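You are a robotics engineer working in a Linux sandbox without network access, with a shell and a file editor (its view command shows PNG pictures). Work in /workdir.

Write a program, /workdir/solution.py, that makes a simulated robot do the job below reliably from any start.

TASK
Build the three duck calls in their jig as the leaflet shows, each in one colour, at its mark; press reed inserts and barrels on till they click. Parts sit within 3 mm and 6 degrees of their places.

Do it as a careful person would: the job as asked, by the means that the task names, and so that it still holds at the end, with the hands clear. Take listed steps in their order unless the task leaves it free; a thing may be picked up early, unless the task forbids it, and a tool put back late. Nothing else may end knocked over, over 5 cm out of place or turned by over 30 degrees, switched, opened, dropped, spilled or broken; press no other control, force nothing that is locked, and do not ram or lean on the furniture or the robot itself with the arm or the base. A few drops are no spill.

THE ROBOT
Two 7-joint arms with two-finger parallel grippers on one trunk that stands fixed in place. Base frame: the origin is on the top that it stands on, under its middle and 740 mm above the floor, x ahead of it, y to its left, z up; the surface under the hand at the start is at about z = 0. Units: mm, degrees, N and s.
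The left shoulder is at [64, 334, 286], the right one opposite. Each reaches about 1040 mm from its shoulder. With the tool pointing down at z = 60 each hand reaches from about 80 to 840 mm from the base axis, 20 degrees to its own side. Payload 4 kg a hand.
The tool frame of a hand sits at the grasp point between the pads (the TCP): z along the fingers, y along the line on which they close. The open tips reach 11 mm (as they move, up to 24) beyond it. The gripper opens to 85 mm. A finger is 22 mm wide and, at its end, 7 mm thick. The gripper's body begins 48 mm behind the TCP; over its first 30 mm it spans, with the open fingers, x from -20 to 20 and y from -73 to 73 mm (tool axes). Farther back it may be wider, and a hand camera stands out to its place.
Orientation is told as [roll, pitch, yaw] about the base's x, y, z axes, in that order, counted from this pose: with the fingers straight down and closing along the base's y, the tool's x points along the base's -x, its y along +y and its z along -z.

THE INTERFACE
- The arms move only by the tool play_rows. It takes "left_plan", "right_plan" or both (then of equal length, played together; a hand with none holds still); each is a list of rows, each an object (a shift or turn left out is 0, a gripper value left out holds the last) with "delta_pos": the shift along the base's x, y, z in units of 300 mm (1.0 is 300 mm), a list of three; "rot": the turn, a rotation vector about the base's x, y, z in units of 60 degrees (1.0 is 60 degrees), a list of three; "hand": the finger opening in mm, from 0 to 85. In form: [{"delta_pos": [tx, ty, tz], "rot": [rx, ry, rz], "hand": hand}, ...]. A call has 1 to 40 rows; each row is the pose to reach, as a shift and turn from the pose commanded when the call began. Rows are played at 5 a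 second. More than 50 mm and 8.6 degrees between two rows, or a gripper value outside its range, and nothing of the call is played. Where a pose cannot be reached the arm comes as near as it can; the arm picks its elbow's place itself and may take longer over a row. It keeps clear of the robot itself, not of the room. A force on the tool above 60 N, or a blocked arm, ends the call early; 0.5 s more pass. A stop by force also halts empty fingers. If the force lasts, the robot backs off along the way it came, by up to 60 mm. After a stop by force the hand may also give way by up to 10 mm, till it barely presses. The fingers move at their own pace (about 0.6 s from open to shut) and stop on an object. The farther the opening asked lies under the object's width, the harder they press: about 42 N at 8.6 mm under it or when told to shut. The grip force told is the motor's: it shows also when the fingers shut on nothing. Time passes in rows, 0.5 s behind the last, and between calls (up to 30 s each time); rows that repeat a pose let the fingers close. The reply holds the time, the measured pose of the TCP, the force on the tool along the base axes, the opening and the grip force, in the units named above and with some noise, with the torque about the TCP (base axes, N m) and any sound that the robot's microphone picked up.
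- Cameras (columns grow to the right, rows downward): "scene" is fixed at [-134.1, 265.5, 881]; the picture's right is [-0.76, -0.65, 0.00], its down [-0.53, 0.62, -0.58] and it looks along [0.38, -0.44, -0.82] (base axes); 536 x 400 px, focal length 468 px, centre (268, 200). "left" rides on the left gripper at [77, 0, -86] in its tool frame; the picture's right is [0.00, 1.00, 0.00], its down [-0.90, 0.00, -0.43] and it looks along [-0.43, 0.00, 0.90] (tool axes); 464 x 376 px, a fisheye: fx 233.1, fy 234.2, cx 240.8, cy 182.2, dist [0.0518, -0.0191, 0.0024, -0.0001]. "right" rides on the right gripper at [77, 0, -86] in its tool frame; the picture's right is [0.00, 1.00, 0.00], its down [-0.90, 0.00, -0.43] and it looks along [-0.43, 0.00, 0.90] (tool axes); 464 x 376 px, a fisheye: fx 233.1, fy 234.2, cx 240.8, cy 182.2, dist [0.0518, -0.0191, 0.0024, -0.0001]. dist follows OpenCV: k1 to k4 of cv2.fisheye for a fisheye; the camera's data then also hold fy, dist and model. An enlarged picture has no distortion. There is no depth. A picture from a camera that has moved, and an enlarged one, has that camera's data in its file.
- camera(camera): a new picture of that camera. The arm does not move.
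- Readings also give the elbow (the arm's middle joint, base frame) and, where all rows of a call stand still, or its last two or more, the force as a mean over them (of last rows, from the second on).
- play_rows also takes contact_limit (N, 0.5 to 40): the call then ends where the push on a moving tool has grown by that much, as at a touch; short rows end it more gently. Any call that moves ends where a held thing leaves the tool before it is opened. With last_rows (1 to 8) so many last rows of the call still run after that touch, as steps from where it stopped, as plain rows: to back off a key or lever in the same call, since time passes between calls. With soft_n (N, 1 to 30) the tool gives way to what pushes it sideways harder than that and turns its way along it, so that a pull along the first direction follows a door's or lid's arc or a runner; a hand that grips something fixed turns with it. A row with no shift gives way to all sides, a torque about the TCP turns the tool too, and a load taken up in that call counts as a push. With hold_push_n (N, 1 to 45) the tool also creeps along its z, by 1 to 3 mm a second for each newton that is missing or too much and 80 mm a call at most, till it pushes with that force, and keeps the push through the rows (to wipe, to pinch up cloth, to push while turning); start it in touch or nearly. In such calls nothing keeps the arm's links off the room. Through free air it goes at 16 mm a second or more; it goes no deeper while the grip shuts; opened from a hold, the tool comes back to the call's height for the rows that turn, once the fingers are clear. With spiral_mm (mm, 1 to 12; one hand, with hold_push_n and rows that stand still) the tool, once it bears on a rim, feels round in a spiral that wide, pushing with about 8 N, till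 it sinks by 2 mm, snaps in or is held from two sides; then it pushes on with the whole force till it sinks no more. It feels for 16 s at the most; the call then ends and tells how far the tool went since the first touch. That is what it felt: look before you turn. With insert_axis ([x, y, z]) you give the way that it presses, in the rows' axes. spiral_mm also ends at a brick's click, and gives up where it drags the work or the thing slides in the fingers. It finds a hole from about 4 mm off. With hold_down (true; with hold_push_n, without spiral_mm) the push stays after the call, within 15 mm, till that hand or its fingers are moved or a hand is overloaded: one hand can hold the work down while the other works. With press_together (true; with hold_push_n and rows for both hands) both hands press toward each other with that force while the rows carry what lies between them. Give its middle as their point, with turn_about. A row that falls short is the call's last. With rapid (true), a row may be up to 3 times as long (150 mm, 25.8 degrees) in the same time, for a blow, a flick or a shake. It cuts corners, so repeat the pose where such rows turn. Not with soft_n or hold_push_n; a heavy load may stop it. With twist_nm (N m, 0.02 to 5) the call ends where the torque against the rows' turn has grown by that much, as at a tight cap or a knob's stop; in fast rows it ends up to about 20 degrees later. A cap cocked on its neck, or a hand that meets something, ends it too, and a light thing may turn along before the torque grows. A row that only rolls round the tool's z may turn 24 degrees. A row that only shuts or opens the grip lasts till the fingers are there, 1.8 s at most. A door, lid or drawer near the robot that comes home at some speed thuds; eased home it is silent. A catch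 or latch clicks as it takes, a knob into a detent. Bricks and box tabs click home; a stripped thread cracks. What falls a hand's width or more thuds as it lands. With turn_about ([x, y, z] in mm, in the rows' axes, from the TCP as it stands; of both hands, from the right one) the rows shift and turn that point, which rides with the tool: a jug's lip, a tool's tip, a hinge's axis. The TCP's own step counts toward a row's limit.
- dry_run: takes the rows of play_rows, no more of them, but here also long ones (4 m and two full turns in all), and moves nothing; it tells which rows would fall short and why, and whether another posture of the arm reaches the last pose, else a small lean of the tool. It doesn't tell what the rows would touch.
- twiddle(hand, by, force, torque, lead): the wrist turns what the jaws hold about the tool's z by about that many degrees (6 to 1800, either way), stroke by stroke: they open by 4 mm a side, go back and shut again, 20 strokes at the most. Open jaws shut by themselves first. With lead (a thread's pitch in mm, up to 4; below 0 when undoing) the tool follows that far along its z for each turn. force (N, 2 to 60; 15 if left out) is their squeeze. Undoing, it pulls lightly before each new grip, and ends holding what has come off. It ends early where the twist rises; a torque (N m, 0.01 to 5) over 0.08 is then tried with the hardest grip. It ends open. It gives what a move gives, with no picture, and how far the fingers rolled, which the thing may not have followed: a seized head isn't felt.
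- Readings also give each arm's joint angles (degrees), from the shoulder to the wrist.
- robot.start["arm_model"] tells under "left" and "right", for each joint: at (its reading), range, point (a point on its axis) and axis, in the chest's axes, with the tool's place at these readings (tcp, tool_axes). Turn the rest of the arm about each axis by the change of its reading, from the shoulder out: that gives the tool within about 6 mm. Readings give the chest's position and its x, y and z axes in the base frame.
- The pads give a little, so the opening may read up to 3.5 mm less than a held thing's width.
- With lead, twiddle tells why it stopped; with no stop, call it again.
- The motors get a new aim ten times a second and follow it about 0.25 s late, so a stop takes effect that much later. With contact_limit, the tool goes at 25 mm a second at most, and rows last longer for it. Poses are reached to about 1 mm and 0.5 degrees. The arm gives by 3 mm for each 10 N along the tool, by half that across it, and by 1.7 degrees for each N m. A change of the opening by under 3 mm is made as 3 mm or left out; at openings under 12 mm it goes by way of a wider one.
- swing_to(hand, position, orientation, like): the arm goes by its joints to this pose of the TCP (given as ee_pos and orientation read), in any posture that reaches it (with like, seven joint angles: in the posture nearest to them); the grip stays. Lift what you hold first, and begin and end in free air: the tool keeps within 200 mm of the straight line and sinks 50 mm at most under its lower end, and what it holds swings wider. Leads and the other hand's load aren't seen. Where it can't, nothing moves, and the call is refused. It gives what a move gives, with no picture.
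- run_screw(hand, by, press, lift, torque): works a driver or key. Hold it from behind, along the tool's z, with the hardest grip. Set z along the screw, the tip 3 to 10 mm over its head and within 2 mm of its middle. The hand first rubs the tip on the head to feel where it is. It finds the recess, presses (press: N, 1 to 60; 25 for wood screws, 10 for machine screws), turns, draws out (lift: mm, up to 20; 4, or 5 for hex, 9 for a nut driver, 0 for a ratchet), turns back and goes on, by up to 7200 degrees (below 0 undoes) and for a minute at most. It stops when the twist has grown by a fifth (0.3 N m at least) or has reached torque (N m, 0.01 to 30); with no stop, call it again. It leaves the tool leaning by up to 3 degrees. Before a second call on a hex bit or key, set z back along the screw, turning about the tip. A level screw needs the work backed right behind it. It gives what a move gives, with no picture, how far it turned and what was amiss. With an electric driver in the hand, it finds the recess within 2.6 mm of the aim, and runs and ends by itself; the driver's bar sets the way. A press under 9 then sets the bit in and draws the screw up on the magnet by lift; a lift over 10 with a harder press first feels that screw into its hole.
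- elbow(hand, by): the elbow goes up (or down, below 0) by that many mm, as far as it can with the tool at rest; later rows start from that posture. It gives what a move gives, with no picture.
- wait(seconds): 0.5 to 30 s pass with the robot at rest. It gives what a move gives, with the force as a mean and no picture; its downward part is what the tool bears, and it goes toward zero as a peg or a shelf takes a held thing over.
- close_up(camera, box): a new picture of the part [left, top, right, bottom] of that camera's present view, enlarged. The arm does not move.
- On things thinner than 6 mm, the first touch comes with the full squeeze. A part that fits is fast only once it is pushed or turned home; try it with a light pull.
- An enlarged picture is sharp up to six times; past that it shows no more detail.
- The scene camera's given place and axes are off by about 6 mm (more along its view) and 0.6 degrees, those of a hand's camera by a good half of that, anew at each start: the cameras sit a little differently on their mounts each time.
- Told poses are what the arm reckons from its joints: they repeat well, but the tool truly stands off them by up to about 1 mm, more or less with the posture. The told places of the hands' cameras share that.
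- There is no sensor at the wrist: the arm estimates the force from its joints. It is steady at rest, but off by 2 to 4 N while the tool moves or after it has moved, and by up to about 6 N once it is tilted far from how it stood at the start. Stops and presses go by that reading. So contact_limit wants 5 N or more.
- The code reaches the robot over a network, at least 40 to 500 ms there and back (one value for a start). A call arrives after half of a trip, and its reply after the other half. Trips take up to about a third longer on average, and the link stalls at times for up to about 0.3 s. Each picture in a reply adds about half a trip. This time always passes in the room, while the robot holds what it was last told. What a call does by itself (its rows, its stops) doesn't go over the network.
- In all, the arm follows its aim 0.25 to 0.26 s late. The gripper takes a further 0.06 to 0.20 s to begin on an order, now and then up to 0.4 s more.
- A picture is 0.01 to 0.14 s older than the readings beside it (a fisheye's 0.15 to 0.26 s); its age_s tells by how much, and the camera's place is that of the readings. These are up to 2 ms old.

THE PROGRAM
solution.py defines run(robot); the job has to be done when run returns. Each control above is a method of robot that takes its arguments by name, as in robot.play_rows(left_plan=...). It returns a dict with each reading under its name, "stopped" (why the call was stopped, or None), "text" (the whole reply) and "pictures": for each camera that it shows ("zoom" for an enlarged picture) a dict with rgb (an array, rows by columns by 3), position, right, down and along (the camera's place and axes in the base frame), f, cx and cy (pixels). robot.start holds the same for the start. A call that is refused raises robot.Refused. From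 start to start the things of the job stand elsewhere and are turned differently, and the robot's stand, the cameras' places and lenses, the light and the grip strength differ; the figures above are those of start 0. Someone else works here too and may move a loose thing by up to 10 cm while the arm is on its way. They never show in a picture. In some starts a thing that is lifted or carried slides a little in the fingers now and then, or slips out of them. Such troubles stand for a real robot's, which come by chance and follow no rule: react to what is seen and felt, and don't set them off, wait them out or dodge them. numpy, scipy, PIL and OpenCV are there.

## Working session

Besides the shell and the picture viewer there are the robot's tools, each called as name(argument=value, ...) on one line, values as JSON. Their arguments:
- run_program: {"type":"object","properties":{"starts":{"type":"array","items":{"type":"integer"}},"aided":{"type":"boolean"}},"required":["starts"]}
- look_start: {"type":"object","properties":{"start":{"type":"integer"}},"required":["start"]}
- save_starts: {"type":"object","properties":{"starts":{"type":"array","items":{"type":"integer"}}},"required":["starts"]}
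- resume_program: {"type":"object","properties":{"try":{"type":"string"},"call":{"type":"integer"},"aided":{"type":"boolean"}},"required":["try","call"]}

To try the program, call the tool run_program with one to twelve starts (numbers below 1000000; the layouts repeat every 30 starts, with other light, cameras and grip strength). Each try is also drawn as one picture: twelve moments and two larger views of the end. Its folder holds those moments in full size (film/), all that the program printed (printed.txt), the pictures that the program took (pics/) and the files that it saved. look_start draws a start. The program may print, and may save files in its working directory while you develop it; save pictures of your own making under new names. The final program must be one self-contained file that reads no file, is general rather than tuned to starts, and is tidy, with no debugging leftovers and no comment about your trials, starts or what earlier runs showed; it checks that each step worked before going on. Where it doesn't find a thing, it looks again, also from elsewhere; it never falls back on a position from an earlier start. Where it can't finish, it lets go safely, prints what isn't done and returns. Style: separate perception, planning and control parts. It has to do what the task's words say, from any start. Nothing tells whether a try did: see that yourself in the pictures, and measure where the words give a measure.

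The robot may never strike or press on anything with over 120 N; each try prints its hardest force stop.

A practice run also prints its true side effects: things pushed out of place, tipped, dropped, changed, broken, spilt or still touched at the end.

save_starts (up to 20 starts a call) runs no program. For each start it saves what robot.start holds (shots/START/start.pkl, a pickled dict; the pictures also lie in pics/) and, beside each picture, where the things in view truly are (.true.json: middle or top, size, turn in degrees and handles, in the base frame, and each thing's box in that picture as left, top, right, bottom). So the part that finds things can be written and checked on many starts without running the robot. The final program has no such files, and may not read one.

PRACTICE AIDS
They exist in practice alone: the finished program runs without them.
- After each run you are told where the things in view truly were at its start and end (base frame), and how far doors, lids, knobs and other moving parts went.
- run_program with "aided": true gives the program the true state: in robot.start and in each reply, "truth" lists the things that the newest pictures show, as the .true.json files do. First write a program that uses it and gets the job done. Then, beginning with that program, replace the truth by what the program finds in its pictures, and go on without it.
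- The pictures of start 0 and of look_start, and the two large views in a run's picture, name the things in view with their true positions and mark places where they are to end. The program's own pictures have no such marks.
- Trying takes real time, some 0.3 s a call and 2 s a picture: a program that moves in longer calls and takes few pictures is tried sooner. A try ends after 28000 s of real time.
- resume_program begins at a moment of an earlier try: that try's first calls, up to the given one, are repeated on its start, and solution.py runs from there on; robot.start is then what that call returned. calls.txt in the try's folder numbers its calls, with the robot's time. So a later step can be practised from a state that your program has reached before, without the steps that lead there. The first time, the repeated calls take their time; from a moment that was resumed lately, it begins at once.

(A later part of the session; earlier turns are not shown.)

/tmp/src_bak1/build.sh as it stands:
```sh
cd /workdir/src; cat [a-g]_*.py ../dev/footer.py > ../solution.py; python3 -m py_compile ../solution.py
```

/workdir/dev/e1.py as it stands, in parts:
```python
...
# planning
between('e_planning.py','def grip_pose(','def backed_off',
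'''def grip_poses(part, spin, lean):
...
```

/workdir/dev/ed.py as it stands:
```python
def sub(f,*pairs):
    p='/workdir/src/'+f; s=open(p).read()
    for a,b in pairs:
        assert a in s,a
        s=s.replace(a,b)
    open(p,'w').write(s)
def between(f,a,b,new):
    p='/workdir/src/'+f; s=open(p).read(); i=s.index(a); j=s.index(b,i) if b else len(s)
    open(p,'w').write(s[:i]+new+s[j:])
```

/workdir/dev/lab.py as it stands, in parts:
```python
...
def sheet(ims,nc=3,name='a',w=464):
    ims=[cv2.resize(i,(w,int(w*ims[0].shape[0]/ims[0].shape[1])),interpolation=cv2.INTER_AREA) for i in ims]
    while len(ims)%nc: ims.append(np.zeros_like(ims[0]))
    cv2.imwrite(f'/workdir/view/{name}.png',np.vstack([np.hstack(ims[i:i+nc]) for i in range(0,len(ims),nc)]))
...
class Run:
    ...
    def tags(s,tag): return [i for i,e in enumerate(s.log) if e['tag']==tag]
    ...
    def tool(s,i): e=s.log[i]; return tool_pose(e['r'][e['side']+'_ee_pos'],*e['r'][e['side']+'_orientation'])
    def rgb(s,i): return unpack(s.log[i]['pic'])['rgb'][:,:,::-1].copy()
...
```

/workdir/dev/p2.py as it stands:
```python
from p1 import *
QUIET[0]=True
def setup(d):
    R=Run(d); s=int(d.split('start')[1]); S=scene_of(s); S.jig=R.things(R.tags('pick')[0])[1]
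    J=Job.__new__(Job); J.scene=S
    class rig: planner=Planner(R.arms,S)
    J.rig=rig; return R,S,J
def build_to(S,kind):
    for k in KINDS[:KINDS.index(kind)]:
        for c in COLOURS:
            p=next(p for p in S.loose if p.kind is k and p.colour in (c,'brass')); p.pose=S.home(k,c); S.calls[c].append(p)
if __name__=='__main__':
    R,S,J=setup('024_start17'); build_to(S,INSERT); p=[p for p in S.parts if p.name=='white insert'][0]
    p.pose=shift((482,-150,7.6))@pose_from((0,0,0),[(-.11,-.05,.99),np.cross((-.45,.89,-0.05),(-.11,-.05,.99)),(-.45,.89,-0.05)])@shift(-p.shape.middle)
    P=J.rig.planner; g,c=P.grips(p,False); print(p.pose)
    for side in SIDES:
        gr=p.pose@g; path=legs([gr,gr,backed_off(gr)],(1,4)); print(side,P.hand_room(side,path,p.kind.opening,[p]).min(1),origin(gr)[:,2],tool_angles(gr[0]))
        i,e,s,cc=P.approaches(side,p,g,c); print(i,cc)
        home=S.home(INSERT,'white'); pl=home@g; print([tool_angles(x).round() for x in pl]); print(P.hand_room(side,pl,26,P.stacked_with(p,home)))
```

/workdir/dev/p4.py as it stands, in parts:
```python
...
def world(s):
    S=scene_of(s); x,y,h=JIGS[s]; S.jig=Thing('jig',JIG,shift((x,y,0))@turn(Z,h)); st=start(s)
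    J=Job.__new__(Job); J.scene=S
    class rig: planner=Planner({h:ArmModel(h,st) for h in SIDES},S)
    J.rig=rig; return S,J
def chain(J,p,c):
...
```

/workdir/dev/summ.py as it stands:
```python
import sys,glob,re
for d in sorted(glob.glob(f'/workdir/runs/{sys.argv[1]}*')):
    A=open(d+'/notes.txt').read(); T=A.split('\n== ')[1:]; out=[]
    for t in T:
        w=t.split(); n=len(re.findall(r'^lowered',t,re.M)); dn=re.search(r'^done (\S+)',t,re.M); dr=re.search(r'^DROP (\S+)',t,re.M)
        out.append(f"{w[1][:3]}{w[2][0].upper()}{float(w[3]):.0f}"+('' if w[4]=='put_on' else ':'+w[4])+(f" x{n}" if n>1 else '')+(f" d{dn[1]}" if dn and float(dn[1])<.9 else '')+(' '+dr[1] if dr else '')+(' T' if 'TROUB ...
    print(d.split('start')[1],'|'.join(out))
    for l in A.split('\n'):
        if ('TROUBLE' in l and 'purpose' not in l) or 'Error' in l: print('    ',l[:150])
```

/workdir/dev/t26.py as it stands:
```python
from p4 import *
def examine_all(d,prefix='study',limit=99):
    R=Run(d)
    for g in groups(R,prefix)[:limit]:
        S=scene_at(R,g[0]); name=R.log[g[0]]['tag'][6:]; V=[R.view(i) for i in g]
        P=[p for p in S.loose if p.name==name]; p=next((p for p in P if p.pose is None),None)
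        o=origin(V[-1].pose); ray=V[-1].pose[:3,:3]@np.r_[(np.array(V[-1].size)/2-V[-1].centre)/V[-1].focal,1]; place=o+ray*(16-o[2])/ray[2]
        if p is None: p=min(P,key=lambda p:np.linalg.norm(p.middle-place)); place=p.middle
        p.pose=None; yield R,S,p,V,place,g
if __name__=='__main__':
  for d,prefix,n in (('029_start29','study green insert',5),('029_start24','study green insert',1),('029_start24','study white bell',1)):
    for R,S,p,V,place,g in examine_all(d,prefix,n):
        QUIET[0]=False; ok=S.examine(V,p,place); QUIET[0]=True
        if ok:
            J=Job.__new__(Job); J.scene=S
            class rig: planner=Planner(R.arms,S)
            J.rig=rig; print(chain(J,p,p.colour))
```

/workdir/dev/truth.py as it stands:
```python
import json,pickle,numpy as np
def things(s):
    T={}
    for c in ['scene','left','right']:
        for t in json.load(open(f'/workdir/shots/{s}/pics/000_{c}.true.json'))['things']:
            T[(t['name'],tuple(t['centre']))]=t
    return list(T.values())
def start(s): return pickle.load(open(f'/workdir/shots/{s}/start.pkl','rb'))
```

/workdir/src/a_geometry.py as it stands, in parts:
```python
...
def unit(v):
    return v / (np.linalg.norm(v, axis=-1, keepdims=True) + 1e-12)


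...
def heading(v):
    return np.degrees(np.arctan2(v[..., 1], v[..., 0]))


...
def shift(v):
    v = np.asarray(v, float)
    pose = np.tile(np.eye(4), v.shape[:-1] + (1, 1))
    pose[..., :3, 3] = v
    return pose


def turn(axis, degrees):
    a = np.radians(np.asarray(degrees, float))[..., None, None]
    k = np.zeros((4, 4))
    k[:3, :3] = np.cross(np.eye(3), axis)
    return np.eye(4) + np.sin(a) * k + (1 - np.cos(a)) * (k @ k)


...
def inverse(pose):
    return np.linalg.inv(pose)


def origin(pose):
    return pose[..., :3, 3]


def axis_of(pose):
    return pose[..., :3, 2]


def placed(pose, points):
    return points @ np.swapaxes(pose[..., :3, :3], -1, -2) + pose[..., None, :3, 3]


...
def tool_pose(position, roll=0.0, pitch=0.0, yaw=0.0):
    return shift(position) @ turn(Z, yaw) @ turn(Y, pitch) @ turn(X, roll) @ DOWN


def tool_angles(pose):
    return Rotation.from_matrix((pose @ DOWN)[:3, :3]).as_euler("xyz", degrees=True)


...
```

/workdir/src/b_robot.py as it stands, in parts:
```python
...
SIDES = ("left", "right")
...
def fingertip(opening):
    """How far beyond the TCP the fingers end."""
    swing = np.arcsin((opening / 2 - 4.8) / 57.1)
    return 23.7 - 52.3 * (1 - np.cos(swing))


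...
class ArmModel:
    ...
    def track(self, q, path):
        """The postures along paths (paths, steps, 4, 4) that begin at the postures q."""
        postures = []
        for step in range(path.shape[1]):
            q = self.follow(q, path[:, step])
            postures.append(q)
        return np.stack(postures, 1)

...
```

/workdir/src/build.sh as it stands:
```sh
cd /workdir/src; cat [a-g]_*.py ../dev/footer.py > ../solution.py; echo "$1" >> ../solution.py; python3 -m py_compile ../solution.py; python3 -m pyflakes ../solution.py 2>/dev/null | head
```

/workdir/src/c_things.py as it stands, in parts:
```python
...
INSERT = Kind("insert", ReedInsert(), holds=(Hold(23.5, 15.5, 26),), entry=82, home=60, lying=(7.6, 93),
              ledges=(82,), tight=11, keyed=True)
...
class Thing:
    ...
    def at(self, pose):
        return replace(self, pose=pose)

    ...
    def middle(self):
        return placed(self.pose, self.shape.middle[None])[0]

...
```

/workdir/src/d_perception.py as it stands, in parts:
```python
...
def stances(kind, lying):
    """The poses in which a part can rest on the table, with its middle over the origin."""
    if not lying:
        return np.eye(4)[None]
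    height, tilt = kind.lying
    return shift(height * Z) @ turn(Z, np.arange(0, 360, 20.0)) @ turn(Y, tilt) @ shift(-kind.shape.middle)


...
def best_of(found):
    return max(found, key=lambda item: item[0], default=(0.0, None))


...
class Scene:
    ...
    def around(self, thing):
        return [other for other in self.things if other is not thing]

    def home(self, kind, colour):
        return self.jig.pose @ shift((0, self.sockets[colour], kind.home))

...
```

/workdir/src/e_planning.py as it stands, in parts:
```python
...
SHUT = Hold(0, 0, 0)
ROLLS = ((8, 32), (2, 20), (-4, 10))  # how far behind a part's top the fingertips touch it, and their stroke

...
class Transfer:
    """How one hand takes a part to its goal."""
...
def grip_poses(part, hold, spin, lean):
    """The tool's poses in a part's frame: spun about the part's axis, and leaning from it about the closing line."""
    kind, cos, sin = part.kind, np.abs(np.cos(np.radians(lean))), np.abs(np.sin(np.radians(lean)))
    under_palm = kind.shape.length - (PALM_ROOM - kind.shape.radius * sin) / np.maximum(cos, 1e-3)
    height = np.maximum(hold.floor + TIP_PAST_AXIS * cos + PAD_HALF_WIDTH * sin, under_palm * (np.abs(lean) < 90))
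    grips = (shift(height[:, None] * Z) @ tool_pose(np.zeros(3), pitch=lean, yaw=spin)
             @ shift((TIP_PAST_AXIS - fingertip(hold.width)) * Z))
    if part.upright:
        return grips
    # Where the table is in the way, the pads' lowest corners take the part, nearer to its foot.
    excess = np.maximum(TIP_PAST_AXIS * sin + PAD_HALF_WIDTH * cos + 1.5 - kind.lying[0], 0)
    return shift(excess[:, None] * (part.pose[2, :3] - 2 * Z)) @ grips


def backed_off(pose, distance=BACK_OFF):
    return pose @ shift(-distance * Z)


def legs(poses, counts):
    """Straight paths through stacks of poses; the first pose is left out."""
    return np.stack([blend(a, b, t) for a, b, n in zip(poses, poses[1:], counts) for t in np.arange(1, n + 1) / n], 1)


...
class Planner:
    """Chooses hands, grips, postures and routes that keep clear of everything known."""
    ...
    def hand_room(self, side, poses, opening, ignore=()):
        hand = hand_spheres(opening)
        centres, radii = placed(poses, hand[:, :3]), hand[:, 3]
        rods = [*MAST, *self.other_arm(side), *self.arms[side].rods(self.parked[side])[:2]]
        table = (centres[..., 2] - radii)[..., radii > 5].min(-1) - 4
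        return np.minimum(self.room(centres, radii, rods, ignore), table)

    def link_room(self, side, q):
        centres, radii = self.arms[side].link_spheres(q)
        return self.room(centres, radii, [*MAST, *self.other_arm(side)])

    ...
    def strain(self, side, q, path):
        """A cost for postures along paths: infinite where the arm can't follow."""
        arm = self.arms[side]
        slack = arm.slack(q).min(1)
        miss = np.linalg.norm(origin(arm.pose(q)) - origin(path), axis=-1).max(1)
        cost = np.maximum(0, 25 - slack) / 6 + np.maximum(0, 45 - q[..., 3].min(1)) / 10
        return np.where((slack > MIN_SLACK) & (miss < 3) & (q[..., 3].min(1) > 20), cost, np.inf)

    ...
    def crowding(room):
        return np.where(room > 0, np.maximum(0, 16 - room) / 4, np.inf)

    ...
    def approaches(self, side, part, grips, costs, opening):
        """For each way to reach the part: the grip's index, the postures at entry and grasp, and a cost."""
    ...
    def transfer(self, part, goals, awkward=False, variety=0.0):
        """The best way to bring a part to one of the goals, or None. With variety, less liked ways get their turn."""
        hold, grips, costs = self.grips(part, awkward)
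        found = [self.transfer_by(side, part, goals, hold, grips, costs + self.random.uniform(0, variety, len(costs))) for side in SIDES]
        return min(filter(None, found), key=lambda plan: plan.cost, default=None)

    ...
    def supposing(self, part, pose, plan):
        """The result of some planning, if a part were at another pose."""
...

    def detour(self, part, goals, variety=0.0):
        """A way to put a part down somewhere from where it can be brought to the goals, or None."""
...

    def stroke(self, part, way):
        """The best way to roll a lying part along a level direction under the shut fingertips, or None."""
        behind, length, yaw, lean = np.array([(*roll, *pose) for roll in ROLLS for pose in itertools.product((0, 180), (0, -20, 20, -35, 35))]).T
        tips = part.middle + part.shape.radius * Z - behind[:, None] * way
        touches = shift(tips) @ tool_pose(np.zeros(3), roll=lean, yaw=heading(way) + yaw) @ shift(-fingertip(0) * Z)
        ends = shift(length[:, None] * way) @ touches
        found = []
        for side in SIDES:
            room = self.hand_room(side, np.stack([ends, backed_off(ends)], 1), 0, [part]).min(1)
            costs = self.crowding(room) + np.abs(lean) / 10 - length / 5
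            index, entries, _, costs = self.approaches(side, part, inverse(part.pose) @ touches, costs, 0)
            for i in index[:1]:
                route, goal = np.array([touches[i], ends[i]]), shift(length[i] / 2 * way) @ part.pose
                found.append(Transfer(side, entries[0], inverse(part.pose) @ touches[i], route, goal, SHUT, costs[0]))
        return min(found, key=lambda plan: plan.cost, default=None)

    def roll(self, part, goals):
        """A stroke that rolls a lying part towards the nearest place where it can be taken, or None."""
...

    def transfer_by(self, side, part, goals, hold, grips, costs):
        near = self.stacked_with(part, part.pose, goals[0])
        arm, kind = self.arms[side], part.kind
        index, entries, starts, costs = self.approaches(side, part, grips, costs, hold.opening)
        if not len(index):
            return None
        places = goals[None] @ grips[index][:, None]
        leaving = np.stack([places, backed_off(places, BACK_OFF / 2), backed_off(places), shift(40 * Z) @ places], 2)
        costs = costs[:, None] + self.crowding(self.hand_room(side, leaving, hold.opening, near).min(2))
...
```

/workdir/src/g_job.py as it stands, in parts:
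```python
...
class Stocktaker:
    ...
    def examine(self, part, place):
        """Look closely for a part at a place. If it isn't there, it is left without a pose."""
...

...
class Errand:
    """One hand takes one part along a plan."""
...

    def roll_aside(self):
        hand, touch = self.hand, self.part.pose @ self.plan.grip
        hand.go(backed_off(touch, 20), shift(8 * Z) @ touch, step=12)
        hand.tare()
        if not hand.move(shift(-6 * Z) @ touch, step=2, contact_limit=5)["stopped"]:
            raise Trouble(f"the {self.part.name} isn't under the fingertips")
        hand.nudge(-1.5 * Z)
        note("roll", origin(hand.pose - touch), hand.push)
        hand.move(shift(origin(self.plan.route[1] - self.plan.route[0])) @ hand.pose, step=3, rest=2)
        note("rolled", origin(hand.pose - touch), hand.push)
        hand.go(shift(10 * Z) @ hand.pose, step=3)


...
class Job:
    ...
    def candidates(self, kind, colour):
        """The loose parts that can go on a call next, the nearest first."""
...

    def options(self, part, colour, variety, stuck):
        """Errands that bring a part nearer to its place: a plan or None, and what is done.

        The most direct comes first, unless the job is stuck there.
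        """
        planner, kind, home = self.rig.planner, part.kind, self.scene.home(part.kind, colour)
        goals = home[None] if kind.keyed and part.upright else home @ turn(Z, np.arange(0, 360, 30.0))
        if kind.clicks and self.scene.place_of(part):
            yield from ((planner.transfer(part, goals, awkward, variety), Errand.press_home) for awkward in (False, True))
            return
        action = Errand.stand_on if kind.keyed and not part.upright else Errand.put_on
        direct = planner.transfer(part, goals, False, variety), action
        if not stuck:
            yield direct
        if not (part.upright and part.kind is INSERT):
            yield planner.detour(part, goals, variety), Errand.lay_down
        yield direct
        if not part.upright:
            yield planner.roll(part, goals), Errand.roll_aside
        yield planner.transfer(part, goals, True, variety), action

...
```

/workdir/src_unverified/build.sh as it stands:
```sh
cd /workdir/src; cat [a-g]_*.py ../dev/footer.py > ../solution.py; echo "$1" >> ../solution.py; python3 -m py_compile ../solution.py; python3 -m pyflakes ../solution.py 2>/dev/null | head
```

View /workdir/view/a.png

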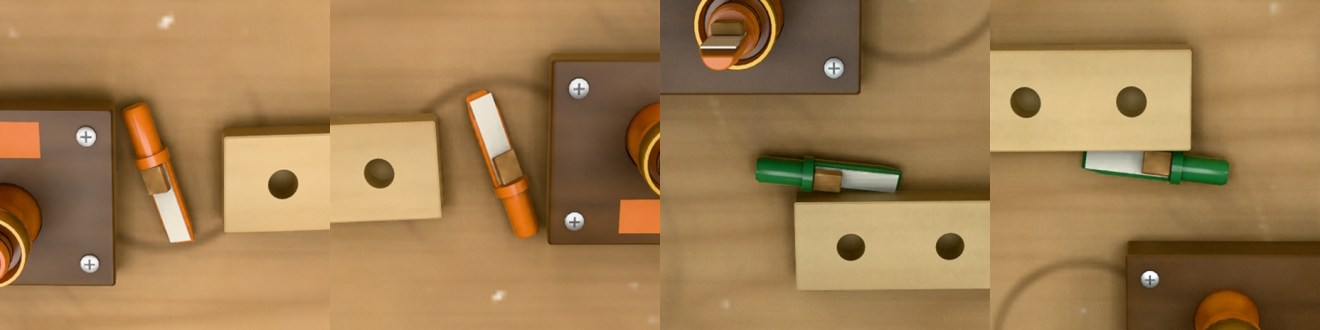

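```bash
cd /workdir; python3 - <<'E'
import sys; sys.path.insert(0,'dev')
from ed import *
between('e_planning.py','    def stroke(self','    def transfer_by','''    def stroke(self, part, way, distance):
        """The best way to move a lying part under the shut fingertips, or None: it is dragged lengthwise or rolled sideways."""
        rolling = abs(way @ axis_of(part.pose)) < 0.5 and not part.kind.keyed
        strokes, yaws = (ROLLS, (0, 180)) if rolling else (((0, distance),), (0, 90, 180, 270))
        behind, length, yaw, lean = np.array([(*stroke, yaw, lean) for stroke in strokes for yaw in yaws for lean in (0, -20, 20, -35, 35)]).T
        tips = part.middle + part.shape.radius * Z - behind[:, None] * way
        touches = shift(tips) @ tool_pose(np.zeros(3), roll=lean, yaw=heading(way) + yaw) @ shift(-fingertip(0) * Z)
        ends = shift(length[:, None] * way) @ touches
        path = legs([touches, ends, backed_off(ends)], (8, 2))
        found = []
        for side in SIDES:
            costs = self.crowding(self.hand_room(side, path, 0, [part]).min(1)) + np.abs(lean) / 10 - length / 5
            index, entries, starts, costs = self.approaches(side, part, inverse(part.pose) @ touches, costs, 0)
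            if len(index):
                q = self.arms[side].track(starts, path[index])
                costs = costs + self.strain(side, q, path[index]) + self.crowding(self.link_room(side, q).min(1))
                best, i = costs.argmin(), index[costs.argmin()]
                goal = shift(length[i] / (2 if rolling else 1) * way) @ part.pose
                found.append(Transfer(side, entries[best], inverse(part.pose) @ touches[i], np.array([touches[i], ends[i]]), goal, SHUT, costs[best]))
        return min((plan for plan in found if np.isfinite(plan.cost)), key=lambda plan: plan.cost, default=None)

    def way_out(self, part, goals):
        """A stroke that moves a lying part towards the nearest place where it can be taken, or else has more room; or None."""
        def gap(points):
            return min(thing.distance(points).min() for thing in self.scene.around(part))

        along = unit(axis_of(part.pose) * (1, 1, 0))
        roomier = [(gap(part.middle[None]) + 5, None)]
        for distance, way in itertools.product((20, 40, 65, 100), (np.cross(Z, along), np.cross(along, Z), along, -along)):
            poses = shift(np.linspace(10, distance, 10)[:, None] * way) @ part.pose
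            if gap(placed(poses, part.shape.core)) > 1 and (plan := self.stroke(part, way, distance)):
                if self.supposing(part, poses[-1], lambda: self.transfer(part, goals) or self.detour(part, goals)):
                    return plan
                roomier.append((gap(part.at(poses[-1]).middle[None]), plan))
        return best_of(roomier)[1]

''')
sub('e_planning.py',('''        if part.upright:
            spins =''','''        hold = replace(hold, opening=hold.width + 8) if awkward else hold
        if part.upright:
            spins ='''),
("and their stroke","and their stroke"))
sub('g_job.py',("planner.roll(part, goals), Errand.roll_aside","planner.way_out(part, goals), Errand.stroke"),("def roll_aside(self):","def stroke(self):"))
E
sed -i 's/rol\b/str/' dev/p4.py; cat > dev/t28.py <<'E'
from t26 import *
for d,prefix,n in (('030_start3','study orange insert',1),('030_start5','study green insert',1)):
    for R,S,p,V,place,g in examine_all(d,prefix,n):
        if S.examine(V,p,place):
            J=Job.__new__(Job); J.scene=S
            class rig: planner=Planner(R.arms,S)
            J.rig=rig; t0=time.time(); print(chain(J,p,p.colour),time.time()-t0)
E
cd dev; python3 t28.py; export OMP_NUM_THREADS=1 OPENBLAS_NUM_THREADS=1; (timeout 500 python3 p4.py fall 2 0 1 2 3 4 5 6 7 8 9 10 11 13 14 15 > /tmp/a.txt 2>&1 &  timeout 500 python3 p4.py fall 2 $(seq 16 29) > /tmp/b.txt 2>&1; wait); cat /tmp/a.txt /tmp/b.txt | sed 's/pre//g' | grep -o -E "^[0-9]+ |[^ ]*str[^ ]*|\*\*.*\*\*" | tr '\n' ' '
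```

```text
strR-0>staL10>preL0 1.2253639698028564
strL4>layR10>staL6>preL0 11.751038074493408
0  **FAIL orange insert[432.  40.   8.]-60** 1  2  strL-2>strL-6>layL7>R3 3  strR-3>layL4>R2 **FAIL orange insert[309. 127.   8.]-111** 4  strR4>R18 5  6  strR3>layR10>R2 7  8  **FAIL white insert[362. 304.   8.]19** 9  10  strR3>strR1>R7 16  strR1>staR17>R0 17  18  **FAIL orange insert[474. 141.   8.]102** 19  strR3>staR2>L0 strR0>staR3>R0 20  strL-6>L7 21  strR-0>staR6>L0 strR-6>R6 22  23  24  **FAIL green bell[23. 79. 16.]-6** layL6>R2 strR-3>R7 strL-6>layL6>R1 layL4>R3 staL16>R0  **FAIL green insert[95. 43.  8.]-75** 25  26  strR-0>layR6>staR2>R0 **FAIL white insert[228. 388.   8.]19** 27  strL-12>L7 strR-1>staR4>L2 28  29  
```

```bash
cd /workdir/dev; cat > t29.py <<'E'
from p4 import *
for s,c,m,h in ((0,'orange',(432,40),-60),(3,'orange',(309,127),-111),(8,'white',(362,304),19),(18,'orange',(474,141),102),(26,'white',(228,388),19),(24,'green',(95,43),-75)):
    S,J=world(s); build_to(S,INSERT)
    for q in list(S.loose):
        if q.kind is INSERT and q.colour!=c: q.pose=S.home(INSERT,q.colour); S.calls[q.colour].append(q)
    p=J.candidates(INSERT,c)[0]; p.pose=shift((*m,0))@turn(Z,h)@stances(INSERT,True)[0]; P=J.rig.planner
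    near=sorted((round(float(t.distance(placed(p.pose,p.shape.hull)).min())),t.name) for t in S.around(p))[:3]
    along=unit(axis_of(p.pose)*(1,1,0)); out=[]
    for way in (np.cross(Z,along),np.cross(along,Z),along,-along):
        poses=shift(np.linspace(10,20,10)[:,None]*way)@p.pose
        out.append((round(min(t.distance(placed(poses,p.shape.core)).min() for t in S.around(p))),P.stroke(p,way,20) is not None))
    print(s,near,out,chain(J,p,c))
E
python3 t29.py
```

```text
0 [(2, 'block'), (37, 'jig'), (56, 'leaflet')] [(-8, False), (13, False), (1, False), (3, False)]  **FAIL orange insert[432.  40.   8.]-60**
3 [(1, 'jig'), (9, 'block'), (43, 'orange bell')] [(-9, False), (8, False), (-3, False), (-5, False)] layL14>staL2>preL0
8 [(3, 'block'), (218, 'jig'), (244, 'leaflet')] [(9, False), (-10, False), (-2, False), (-1, False)]  **FAIL white insert[362. 304.   8.]19**
18 [(1, 'block'), (38, 'leaflet'), (92, 'jig')] [(-10, False), (14, True), (4, True), (2, True)] strL3>staL5>preL0
26 [(1, 'block'), (195, 'green barrel'), (202, 'jig')] [(11, False), (-10, False), (-2, False), (0, False)]  **FAIL white insert[228. 388.   8.]19**
24 [(0, 'jig'), (40, 'green bell'), (44, 'orange bell')] [(-9, False), (15, False), (0, False), (8, False)]  **FAIL green insert[95. 43.  8.]-75**
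```

```bash
cd /workdir/dev; cat > t30.py <<'E'
from p4 import *
for s,c,m,h in ((8,'white',(362,304),19),(0,'orange',(432,40),-60)):
    S,J=world(s); build_to(S,INSERT)
    for q in list(S.loose):
        if q.kind is INSERT and q.colour!=c: q.pose=S.home(INSERT,q.colour); S.calls[q.colour].append(q)
    p=J.candidates(INSERT,c)[0]; p.pose=shift((*m,0))@turn(Z,h)@stances(INSERT,True)[0]; P=J.rig.planner
    along=unit(axis_of(p.pose)*(1,1,0)); way=np.cross(Z,along)*(1 if s==8 else -1)
    print(S.block.distance(p.middle[None]))
    for yaw in (0,90):
      for lean in (0,-20,20):
        T=shift(p.middle+8*Z)@tool_pose(np.zeros(3),roll=lean,yaw=heading(way)+yaw)@shift(-fingertip(0)*Z)
        print(yaw,lean,P.hand_room('left',T,0,[p]).round(1),end=' | ')
    print()
E
python3 t30.py
```

```text
[3.6]
0 0 -4.4 | 0 -20 -3.4 | 0 20 -5.8 | 90 0 -2.9 | 90 -20 -3.7 | 90 20 -1.7 | 
[5.53]
0 0 -2.9 | 0 -20 -3.4 | 0 20 -3.4 | 90 0 -1.9 | 90 -20 -3.0 | 90 20 -0.3 | 
```

```bash
cd /workdir; python3 - <<'E'
import sys; sys.path.insert(0,'dev')
from ed import *
sub('e_planning.py',("(((0, distance),), (0, 90, 180, 270))","(((0, distance), (-3, distance - 3)), (0, 90, 180, 270))"))
E
sh src/build.sh "DROP=0.8; DROP_KINDS=('insert',)"
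```

```text
(no output)
```

run_program(starts=[3,5,6,7], aided=true)

```text
start 3: the program ran to its end; ended at 2102 s after 1141 calls; force stops 0; side effects: none; picture: runs/031_start3/film.png
truly, at the start (base frame, mm): orange call bell middle [452.0, 101.0, 37.0], turned 103.0 degrees; brass band middle [355.0, -195.0, 7.0], turned -92.0 degrees; green call bell middle [369.0, 422.0, 37.0], turned 46.0 degrees; brass band middle [217.0, -31.0, 7.0], turned 116.0 degrees; white call bell middle [194.0, 245.0, 37.0], turned 0.0 degrees; brass band middle [196.0, -350.0, 7.0], turned -81.0 degrees; orange reed insert middle [342.0, 198.0, 39.0], turned -88.0 degrees; orange call barrel middle [367.0, -295.0, 16.0], turned 85.0 degrees; green reed insert middle [340.0, 245.0, 39.0], turned -88.0 degrees; green call barrel middle [448.0, -135.0, 16.0], turned -172.0 degrees; white reed insert middle [338.0, 293.0, 39.0], turned -88.0 degrees; white call barrel middle [171.0, -209.0, 16.0], turned 16.0 degrees; reed block middle [340.0, 245.0, 10.0], turned -88.0 degrees; duck call set leaflet middle [660.0, -40.0, 133.0], turned -91.0 degrees
truly, at the end (base frame, mm): orange call bell middle [358.0, 69.0, 45.0], turned 101.0 degrees; brass band middle [359.0, -16.0, 63.0], turned -93.0 degrees; green call bell middle [359.0, -16.0, 45.0], turned 45.0 degrees; brass band middle [358.0, 69.0, 63.0], turned 109.0 degrees; white call bell middle [358.0, -100.0, 45.0], turned 1.0 degrees; brass band middle [358.0, -100.0, 63.0], turned -80.0 degrees; orange reed insert middle [358.0, 69.0, 95.0], turned -91.0 degrees; orange call barrel middle [359.0, 70.0, 105.0], turned 105.0 degrees; green reed insert middle [359.0, -16.0, 95.0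], turned -89.0 degrees; green call barrel middle [358.0, -16.0, 105.0], turned -150.0 degrees; white reed insert middle [358.0, -100.0, 95.0], turned -90.0 degrees; white call barrel middle [358.0, -100.0, 105.0], turned -180.0 degrees
orange call: dropped on purpose
green call: dropped on purpose
white call: dropped on purpose
orange call: the left hand ended 349 mm short: stopped in row 9 (left hand): the held thing left the tool; the commanded pose is now the measured one

start 5: the program ran to its end; ended at 3226 s after 1730 calls; force stops 0; side effects: none; picture: runs/031_start5/film.png
truly, at the start (base frame, mm): orange call bell middle [189.0, 133.0, 37.0], turned 0.0 degrees; brass band middle [281.0, -134.0, 7.0], turned 82.0 degrees; green call bell middle [74.0, 72.0, 37.0], turned -12.0 degrees; brass band middle [417.0, 21.0, 7.0], turned 76.0 degrees; white call bell middle [153.0, 32.0, 37.0], turned -80.0 degrees; brass band middle [309.0, -280.0, 7.0], turned 158.0 degrees; orange reed insert middle [415.0, 166.0, 39.0], turned -90.0 degrees; orange call barrel middle [168.0, -145.0, 16.0], turned 56.0 degrees; green reed insert middle [415.0, 214.0, 39.0], turned -90.0 degrees; green call barrel middle [231.0, 38.0, 16.0], turned -108.0 degrees; white reed insert middle [414.0, 262.0, 39.0], turned -90.0 degrees; white call barrel middle [211.0, -402.0, 16.0], turned -84.0 degrees; duck call set leaflet middle [578.0, 36.0, 133.0], turned -93.0 degrees; reed block middle [415.0, 214.0, 10.0], turned -90.0 degrees
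truly, at the end (base frame, mm): orange call bell middle [308.0, 120.0, 45.0], turned 35.0 degrees; brass band middle [309.0, 34.0, 63.0], turned 82.0 degrees; green call bell middle [309.0, 34.0, 45.0], turned -12.0 degrees; brass band middle [309.0, 120.0, 63.0], turned 110.0 degrees; white call bell middle [307.0, -50.0, 45.0], turned -81.0 degrees; brass band middle [307.0, -49.0, 63.0], turned 157.0 degrees; orange reed insert middle [308.0, 120.0, 95.0], turned -89.0 degrees; orange call barrel middle [309.0, 120.0, 105.0], turned 60.0 degrees; green reed insert middle [309.0, 34.0, 95.0], turned -90.0 degrees; green call barrel middle [308.0, 34.0, 105.0], turned -101.0 degrees; white reed insert middle [307.0, -50.0, 95.0], turned -90.0 degrees; white call barrel middle [307.0, -50.0, 105.0], turned -179.0 degrees
orange call: dropped on purpose
orange call: the fingers met something on the way to the orange insert
orange call: the fingers met something on the way to the orange insert
green call: dropped on purpose
white call: dropped on purpose
orange call: the fingers met something on the way to the orange insert

start 6: the program ran to its end; ended at 2472 s after 1112 calls; force stops 0; side effects: none; picture: runs/031_start6/film.png
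truly, at the start (base frame, mm): orange call bell middle [444.0, 264.0, 37.0], turned 19.0 degrees; brass band middle [268.0, -233.0, 7.0], turned 180.0 degrees; green call bell middle [393.0, 186.0, 37.0], turned 27.0 degrees; brass band middle [428.0, -332.0, 7.0], turned 146.0 degrees; white call bell middle [227.0, 223.0, 37.0], turned -48.0 degrees; brass band middle [135.0, -187.0, 7.0], turned 178.0 degrees; orange reed insert middle [237.0, 320.0, 39.0], turned -116.0 degrees; orange call barrel middle [451.0, 35.0, 16.0], turned 63.0 degrees; green reed insert middle [258.0, 363.0, 39.0], turned -116.0 degrees; green call barrel middle [164.0, -56.0, 16.0], turned 88.0 degrees; white reed insert middle [280.0, 406.0, 39.0], turned -116.0 degrees; white call barrel middle [136.0, 136.0, 16.0], turned -57.0 degrees; duck call set leaflet middle [607.0, 27.0, 133.0], turned -93.0 degrees; reed block middle [258.0, 363.0, 10.0], turned -116.0 degrees
truly, at the end (base frame, mm): orange call bell middle [307.0, 170.0, 45.0], turned 9.0 degrees; brass band middle [309.0, 85.0, 63.0], turned 179.0 degrees; green call bell middle [309.0, 85.0, 45.0], turned 26.0 degrees; brass band middle [308.0, 0.0, 63.0], turned -158.0 degrees; white call bell middle [308.0, 0.0, 45.0], turned -48.0 degrees; brass band middle [307.0, 170.0, 63.0], turned 178.0 degrees; orange reed insert middle [307.0, 170.0, 95.0], turned -90.0 degrees; orange call barrel middle [307.0, 170.0, 105.0], turned 60.0 degrees; green reed insert middle [309.0, 85.0, 95.0], turned -91.0 degrees; green call barrel middle [309.0, 85.0, 105.0], turned -131.0 degrees; white reed insert middle [308.0, 0.0, 95.0], turned -90.0 degrees; white call barrel middle [308.0, -1.0, 105.0], turned -60.0 degrees
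white call: the brass band isn't between the fingers
green call: dropped on purpose
white call: dropped on purpose

start 7: the program ran to its end; ended at 2490 s after 1355 calls; force stops 0; side effects: none; picture: runs/031_start7/film.png
truly, at the start (base frame, mm): orange call bell middle [378.0, 264.0, 37.0], turned -165.0 degrees; brass band middle [136.0, 140.0, 7.0], turned 7.0 degrees; green call bell middle [183.0, 503.0, 37.0], turned -132.0 degrees; brass band middle [401.0, 71.0, 7.0], turned 134.0 degrees; white call bell middle [276.0, 388.0, 37.0], turned 54.0 degrees; brass band middle [434.0, -252.0, 7.0], turned 66.0 degrees; orange reed insert middle [370.0, 347.0, 39.0], turned -94.0 degrees; orange call barrel middle [328.0, -140.0, 16.0], turned 115.0 degrees; green reed insert middle [373.0, 395.0, 39.0], turned -94.0 degrees; green call barrel middle [44.0, -191.0, 16.0], turned 110.0 degrees; white reed insert middle [376.0, 443.0, 39.0], turned -94.0 degrees; white call barrel middle [122.0, -47.0, 16.0], turned 92.0 degrees; duck call set leaflet middle [586.0, 119.0, 133.0], turned -91.0 degrees; reed block middle [373.0, 395.0, 10.0], turned -94.0 degrees
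truly, at the end (base frame, mm): orange call bell middle [308.0, 219.0, 45.0], turned -167.0 degrees; brass band middle [307.0, 134.0, 63.0], turned 4.0 degrees; green call bell middle [307.0, 134.0, 45.0], turned -138.0 degrees; brass band middle [308.0, 220.0, 63.0], turned 133.0 degrees; white call bell middle [309.0, 49.0, 45.0], turned 19.0 degrees; brass band middle [309.0, 50.0, 63.0], turned 162.0 degrees; orange reed insert middle [308.0, 219.0, 95.0], turned -90.0 degrees; orange call barrel middle [308.0, 219.0, 105.0], turned 59.0 degrees; green reed insert middle [307.0, 134.0, 95.0], turned -90.0 degrees; green call barrel middle [308.0, 135.0, 105.0], turned 157.0 degrees; white reed insert middle [309.0, 49.0, 95.0], turned -90.0 degrees; white call barrel middle [309.0, 49.0, 105.0], turned -49.0 degrees
orange call: the right hand ended 1 mm short: stopped in row 4 (right hand): the held thing left the tool; the commanded pose is now the measured one
white call: the right hand ended 338 mm short: stopped in row 5 (right hand): the held thing left the tool; the commanded pose is now the measured one
white call: the right hand ended 311 mm short: stopped in row 6 (right hand): the held thing left the tool; the commanded pose is now the measured one
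orange call: dropped on purpose
green call: dropped on purpose
```

```bash
cd /workdir; python3 dev/summ.py 031 | uniq | grep -v "check \[\]" | cut -c1-400 | grep -v TROUBLE; grep -E "orange insert|heard|TROUBLE" runs/031_start5/notes.txt | sed 's/array//g' | grep -v "^pic\|^likely" | cut -c1-200 | sed -n 1,60p | awk '/== orange insert/{f=1} f' | head -42
```

```text
3 belL0|belL3|belR0|banL1|banL2|banL3|insR4 route10 T|insL10:lay_down|insL3:stand_on|insL0:press_home|insR4 lift T|insR5|insR5 hover T|insL1:press_home|barL2 T|barR7:lay_down|barL1|barL9|barL2
5 belR0|belR1|belR0|banR1|banL2|banL2|insR4 hover T|insR12:lay_down T|insR8:lay_down T|insL4 route5 T|insR2|insL2 route6 T|insR6:stand_on|insL0:press_home T|insR6:stand_on T|insR6:stand_on|insR2:press_home|barL3|barR-6:stroke|barR-6:stroke|barL11|barR6
6 belR2|belL0|belR0|banL3|banL2|banR2 T|banL4|insR6|insL10 route5 T|insL5:lay_down|insR2:stand_on|insR0:press_home|insL8 route5 T|insL7:stand_on|insL0:press_home|barL5|barR9:lay_down|barL3|barR4
7 belR2 T|belL6|belR4 T|belR4|banR2|banR1|banR1 T|banR2|insL6 route9 T|insL6:stand_on|insR1:press_home|insL6 route6 T|insR12:lay_down|insR2:stand_on|insR1:press_home|insL4|barL4|barL-3:stroke|barL4:lay_down|barL6|barL5:lay_down|barR2
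== orange insert right 4.17 put_on [   0.      0.   -179.61] [  0.   0. 180.]
near orange insert 1.12 [ 0.36 -0.01 -0.  ] [0.   0.   0.44]
TROUBLE 623.0 dropped on purpose
examine orange insert [0.87 0.67 0.55 0.41] [1.22 1.2  1.15 1.24 1.22 1.17] 1.26 (([375.23, 156.33,   6.86]), ([ 0.48, -0.87, -0.05]), ([-0.46, -0.3 ,  0.84]))
== orange insert right 12.21 lay_down [  0.    17.   119.02] [   0.     17.   -120.98]
near orange insert 1.19 [-0.3   0.43 -0.04] [-1.16  1.97 -0.01]
  heard 840.3 None stopped in row 2 (right hand): the force on the tool changed by as much as was asked; the commanded pose now l
TROUBLE 843.6 the fingers met something on the way to the orange insert
examine orange insert [0.89 0.67 0.55 0.41] [1.12 1.08 1.06 1.12 1.05 1.05] 1.13 (([375.05, 156.31,   7.3 ]), ([ 0.48, -0.88, -0.05]), ([-0.17, -0.14,  0.98]))
== orange insert right 8.18 lay_down [  0.    38.   -61.35] [   0.     38.   -121.35]
near orange insert 1.24 [0.02 0.28 0.17] [  8.08 -14.2   -0.87]
  heard 1060.1 None stopped in row 2 (right hand): the force on the tool changed by as much as was asked; the commanded pose now l
TROUBLE 1063.4 the fingers met something on the way to the orange insert
examine orange insert [0.89 0.56 0.56 0.51] [1.32 1.26 1.21 1.28 1.28 1.2 ] 1.32 (([375.16, 156.47,   6.84]), ([ 0.49, -0.87, -0.05]), ([-0.45, -0.3 ,  0.84]))
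  heard 1271.1 thud None
TROUBLE 1277.1 dropped on purpose
examine orange insert [0.89 0.61 0.6  0.42] [1.24 1.22 1.21 1.22 1.19 1.19] 1.22 (([375.13, 156.4 ,   6.91]), ([ 0.49, -0.87, -0.05]), ([-0.45, -0.29,  0.85]))
examine orange insert [0.89 0.61 0.6  0.42] [1.33 1.32 1.26 1.33 1.32 1.23] 1.33 (([374.98, 156.05,   7.07]), ([ 0.49, -0.87, -0.05]), ([-0.45, -0.3 ,  0.84]))
  heard 1904.2 snap None
  heard 1943.0 thud, thud None
TROUBLE 1949.1 dropped on purpose
examine orange insert [0.89 0.56 0.55 0.5 ] [1.19 1.08 1.06 1.15 1.08 1.02] 1.19 (([375.17, 156.47,   7.02]), ([ 0.48, -0.87, -0.05]), ([-0.45, -0.3 ,  0.84]))
  heard 2311.1 snap None
TROUBLE check []
examine orange insert [0.89 0.56 0.55 0.42] [1.26 1.21 1.13 1.29 1.19 1.13] 1.25 (([375.  , 156.53,   7.2 ]), ([ 0.49, -0.87, -0.05]), ([-0.46, -0.3 ,  0.83]))
== orange insert right 6.14 stand_on [  0.    48.   -60.84] [  0.   -45.    -3.32]
near orange insert 1.29 [ 0.46  0.69 -0.  ] [-0.92  1.65 -0.07]
  heard 2544.5 None stopped in row 5 (right hand): the force on the tool changed by as much as was asked; the commanded pose now l
TROUBLE 2547.9 the fingers met something on the way to the orange insert
examine orange insert [0.89 0.55 0.51 0.49] [1.22 1.2  1.12 1.28 1.25 1.14] 1.27 (([374.91, 156.44,   7.23]), ([ 0.49, -0.87, -0.05]), ([-0.43, -0.29,  0.85]))
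== orange insert right 5.54 stand_on [ -0.    48.   -60.84] [ -0.   -45.    -1.15]
near orange insert 1.31 [-0.25  0.52  0.  ] [ 0.15 -0.26 -0.11]
examine orange insert [0.18 0.15 0.15 0.13] [1.02 0.98 0.98 1.04 0.99 0.97] 1.04 (([308.88, 120.6 ,  96.46]), ([-0.03, -0.01,  1.  ]), ([-0.89, -0.46, -0.04]))
== orange insert right 1.62 press_home [   0.2     2.13 -152.6 ] [ 0.  0. -0.]
near orange insert 0.97 [-0.02 -0.26  0.  ] [ 0.    0.   -0.72]
  heard 2840.5 snap None
verify orange insert 1.18
  heard 2935.5 snap None
  heard 2962.0 None stopped in row 6 (right hand): the force on the tool changed by as much as was asked; the commanded pose now l
  heard 3013.7 None stopped in row 6 (right hand): the force on the tool changed by as much as was asked; the commanded pose now l
  heard 3109.1 snap None
  heard 3175.8 snap None
```

```bash
cd /workdir; cat > dev/t31.py <<'E'
from lab import *
R=Run('031_start5'); ims=[]
P=R.tags('pick'); 
for i in P:
    t=R.log[i]['r']['clock']
    if 820<t<845 or 1040<t<1064 or 2530<t<2548: ims.append(R.rgb(i)); print(i,t,origin(R.tool(i)),tool_angles(R.tool(i)),R.log[i]['r']['right_wrist_force'],R.log[i]['r']['right_joint angles'])
sheet(ims,3,w=400)
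E
python3 dev/t31.py; grep -n -E " (83[0-9]|84[0-4])\.[0-9] s" runs/031_start5/calls.txt; grep -n -E " 254[0-9]\.[0-9] s" runs/031_start5/calls.txt
```

```text
161 834.9 [359.8 184.   90.6] [  0.   17.1 119. ] [1.0, -1.2, -0.5] [67.3, 58.0, 1.8, 54.9, 12.3, 77.9, -131.0]
218 1054.3 [393.3 121.4  78.3] [  0.   38.1 -61.3] [0.2, -2.6, -2.5] [33.4, 48.2, -0.3, 92.9, -53.4, 49.6, 124.8]
544 2540.3 [398.3 114.7  69.9] [  0.1  47.8 -60.7] [-0.2, -4.4, -2.6] [15.4, 55.8, -21.6, 92.3, -45.2, 44.8, 127.0]
466:466 832.3 s swing_to
467:467 834.9 s play_rows
468:468 835.0 s close_up
469:469 836.8 s play_rows
470:470 839.1 s play_rows
471:471 840.3 s play_rows
472:472 841.6 s play_rows
473:473 843.6 s play_rows
1353:1353 2540.3 s play_rows
1354:1354 2540.4 s close_up
1355:1355 2542.2 s play_rows
1356:1356 2544.5 s play_rows
1357:1357 2545.9 s play_rows
1358:1358 2547.9 s play_rows
```

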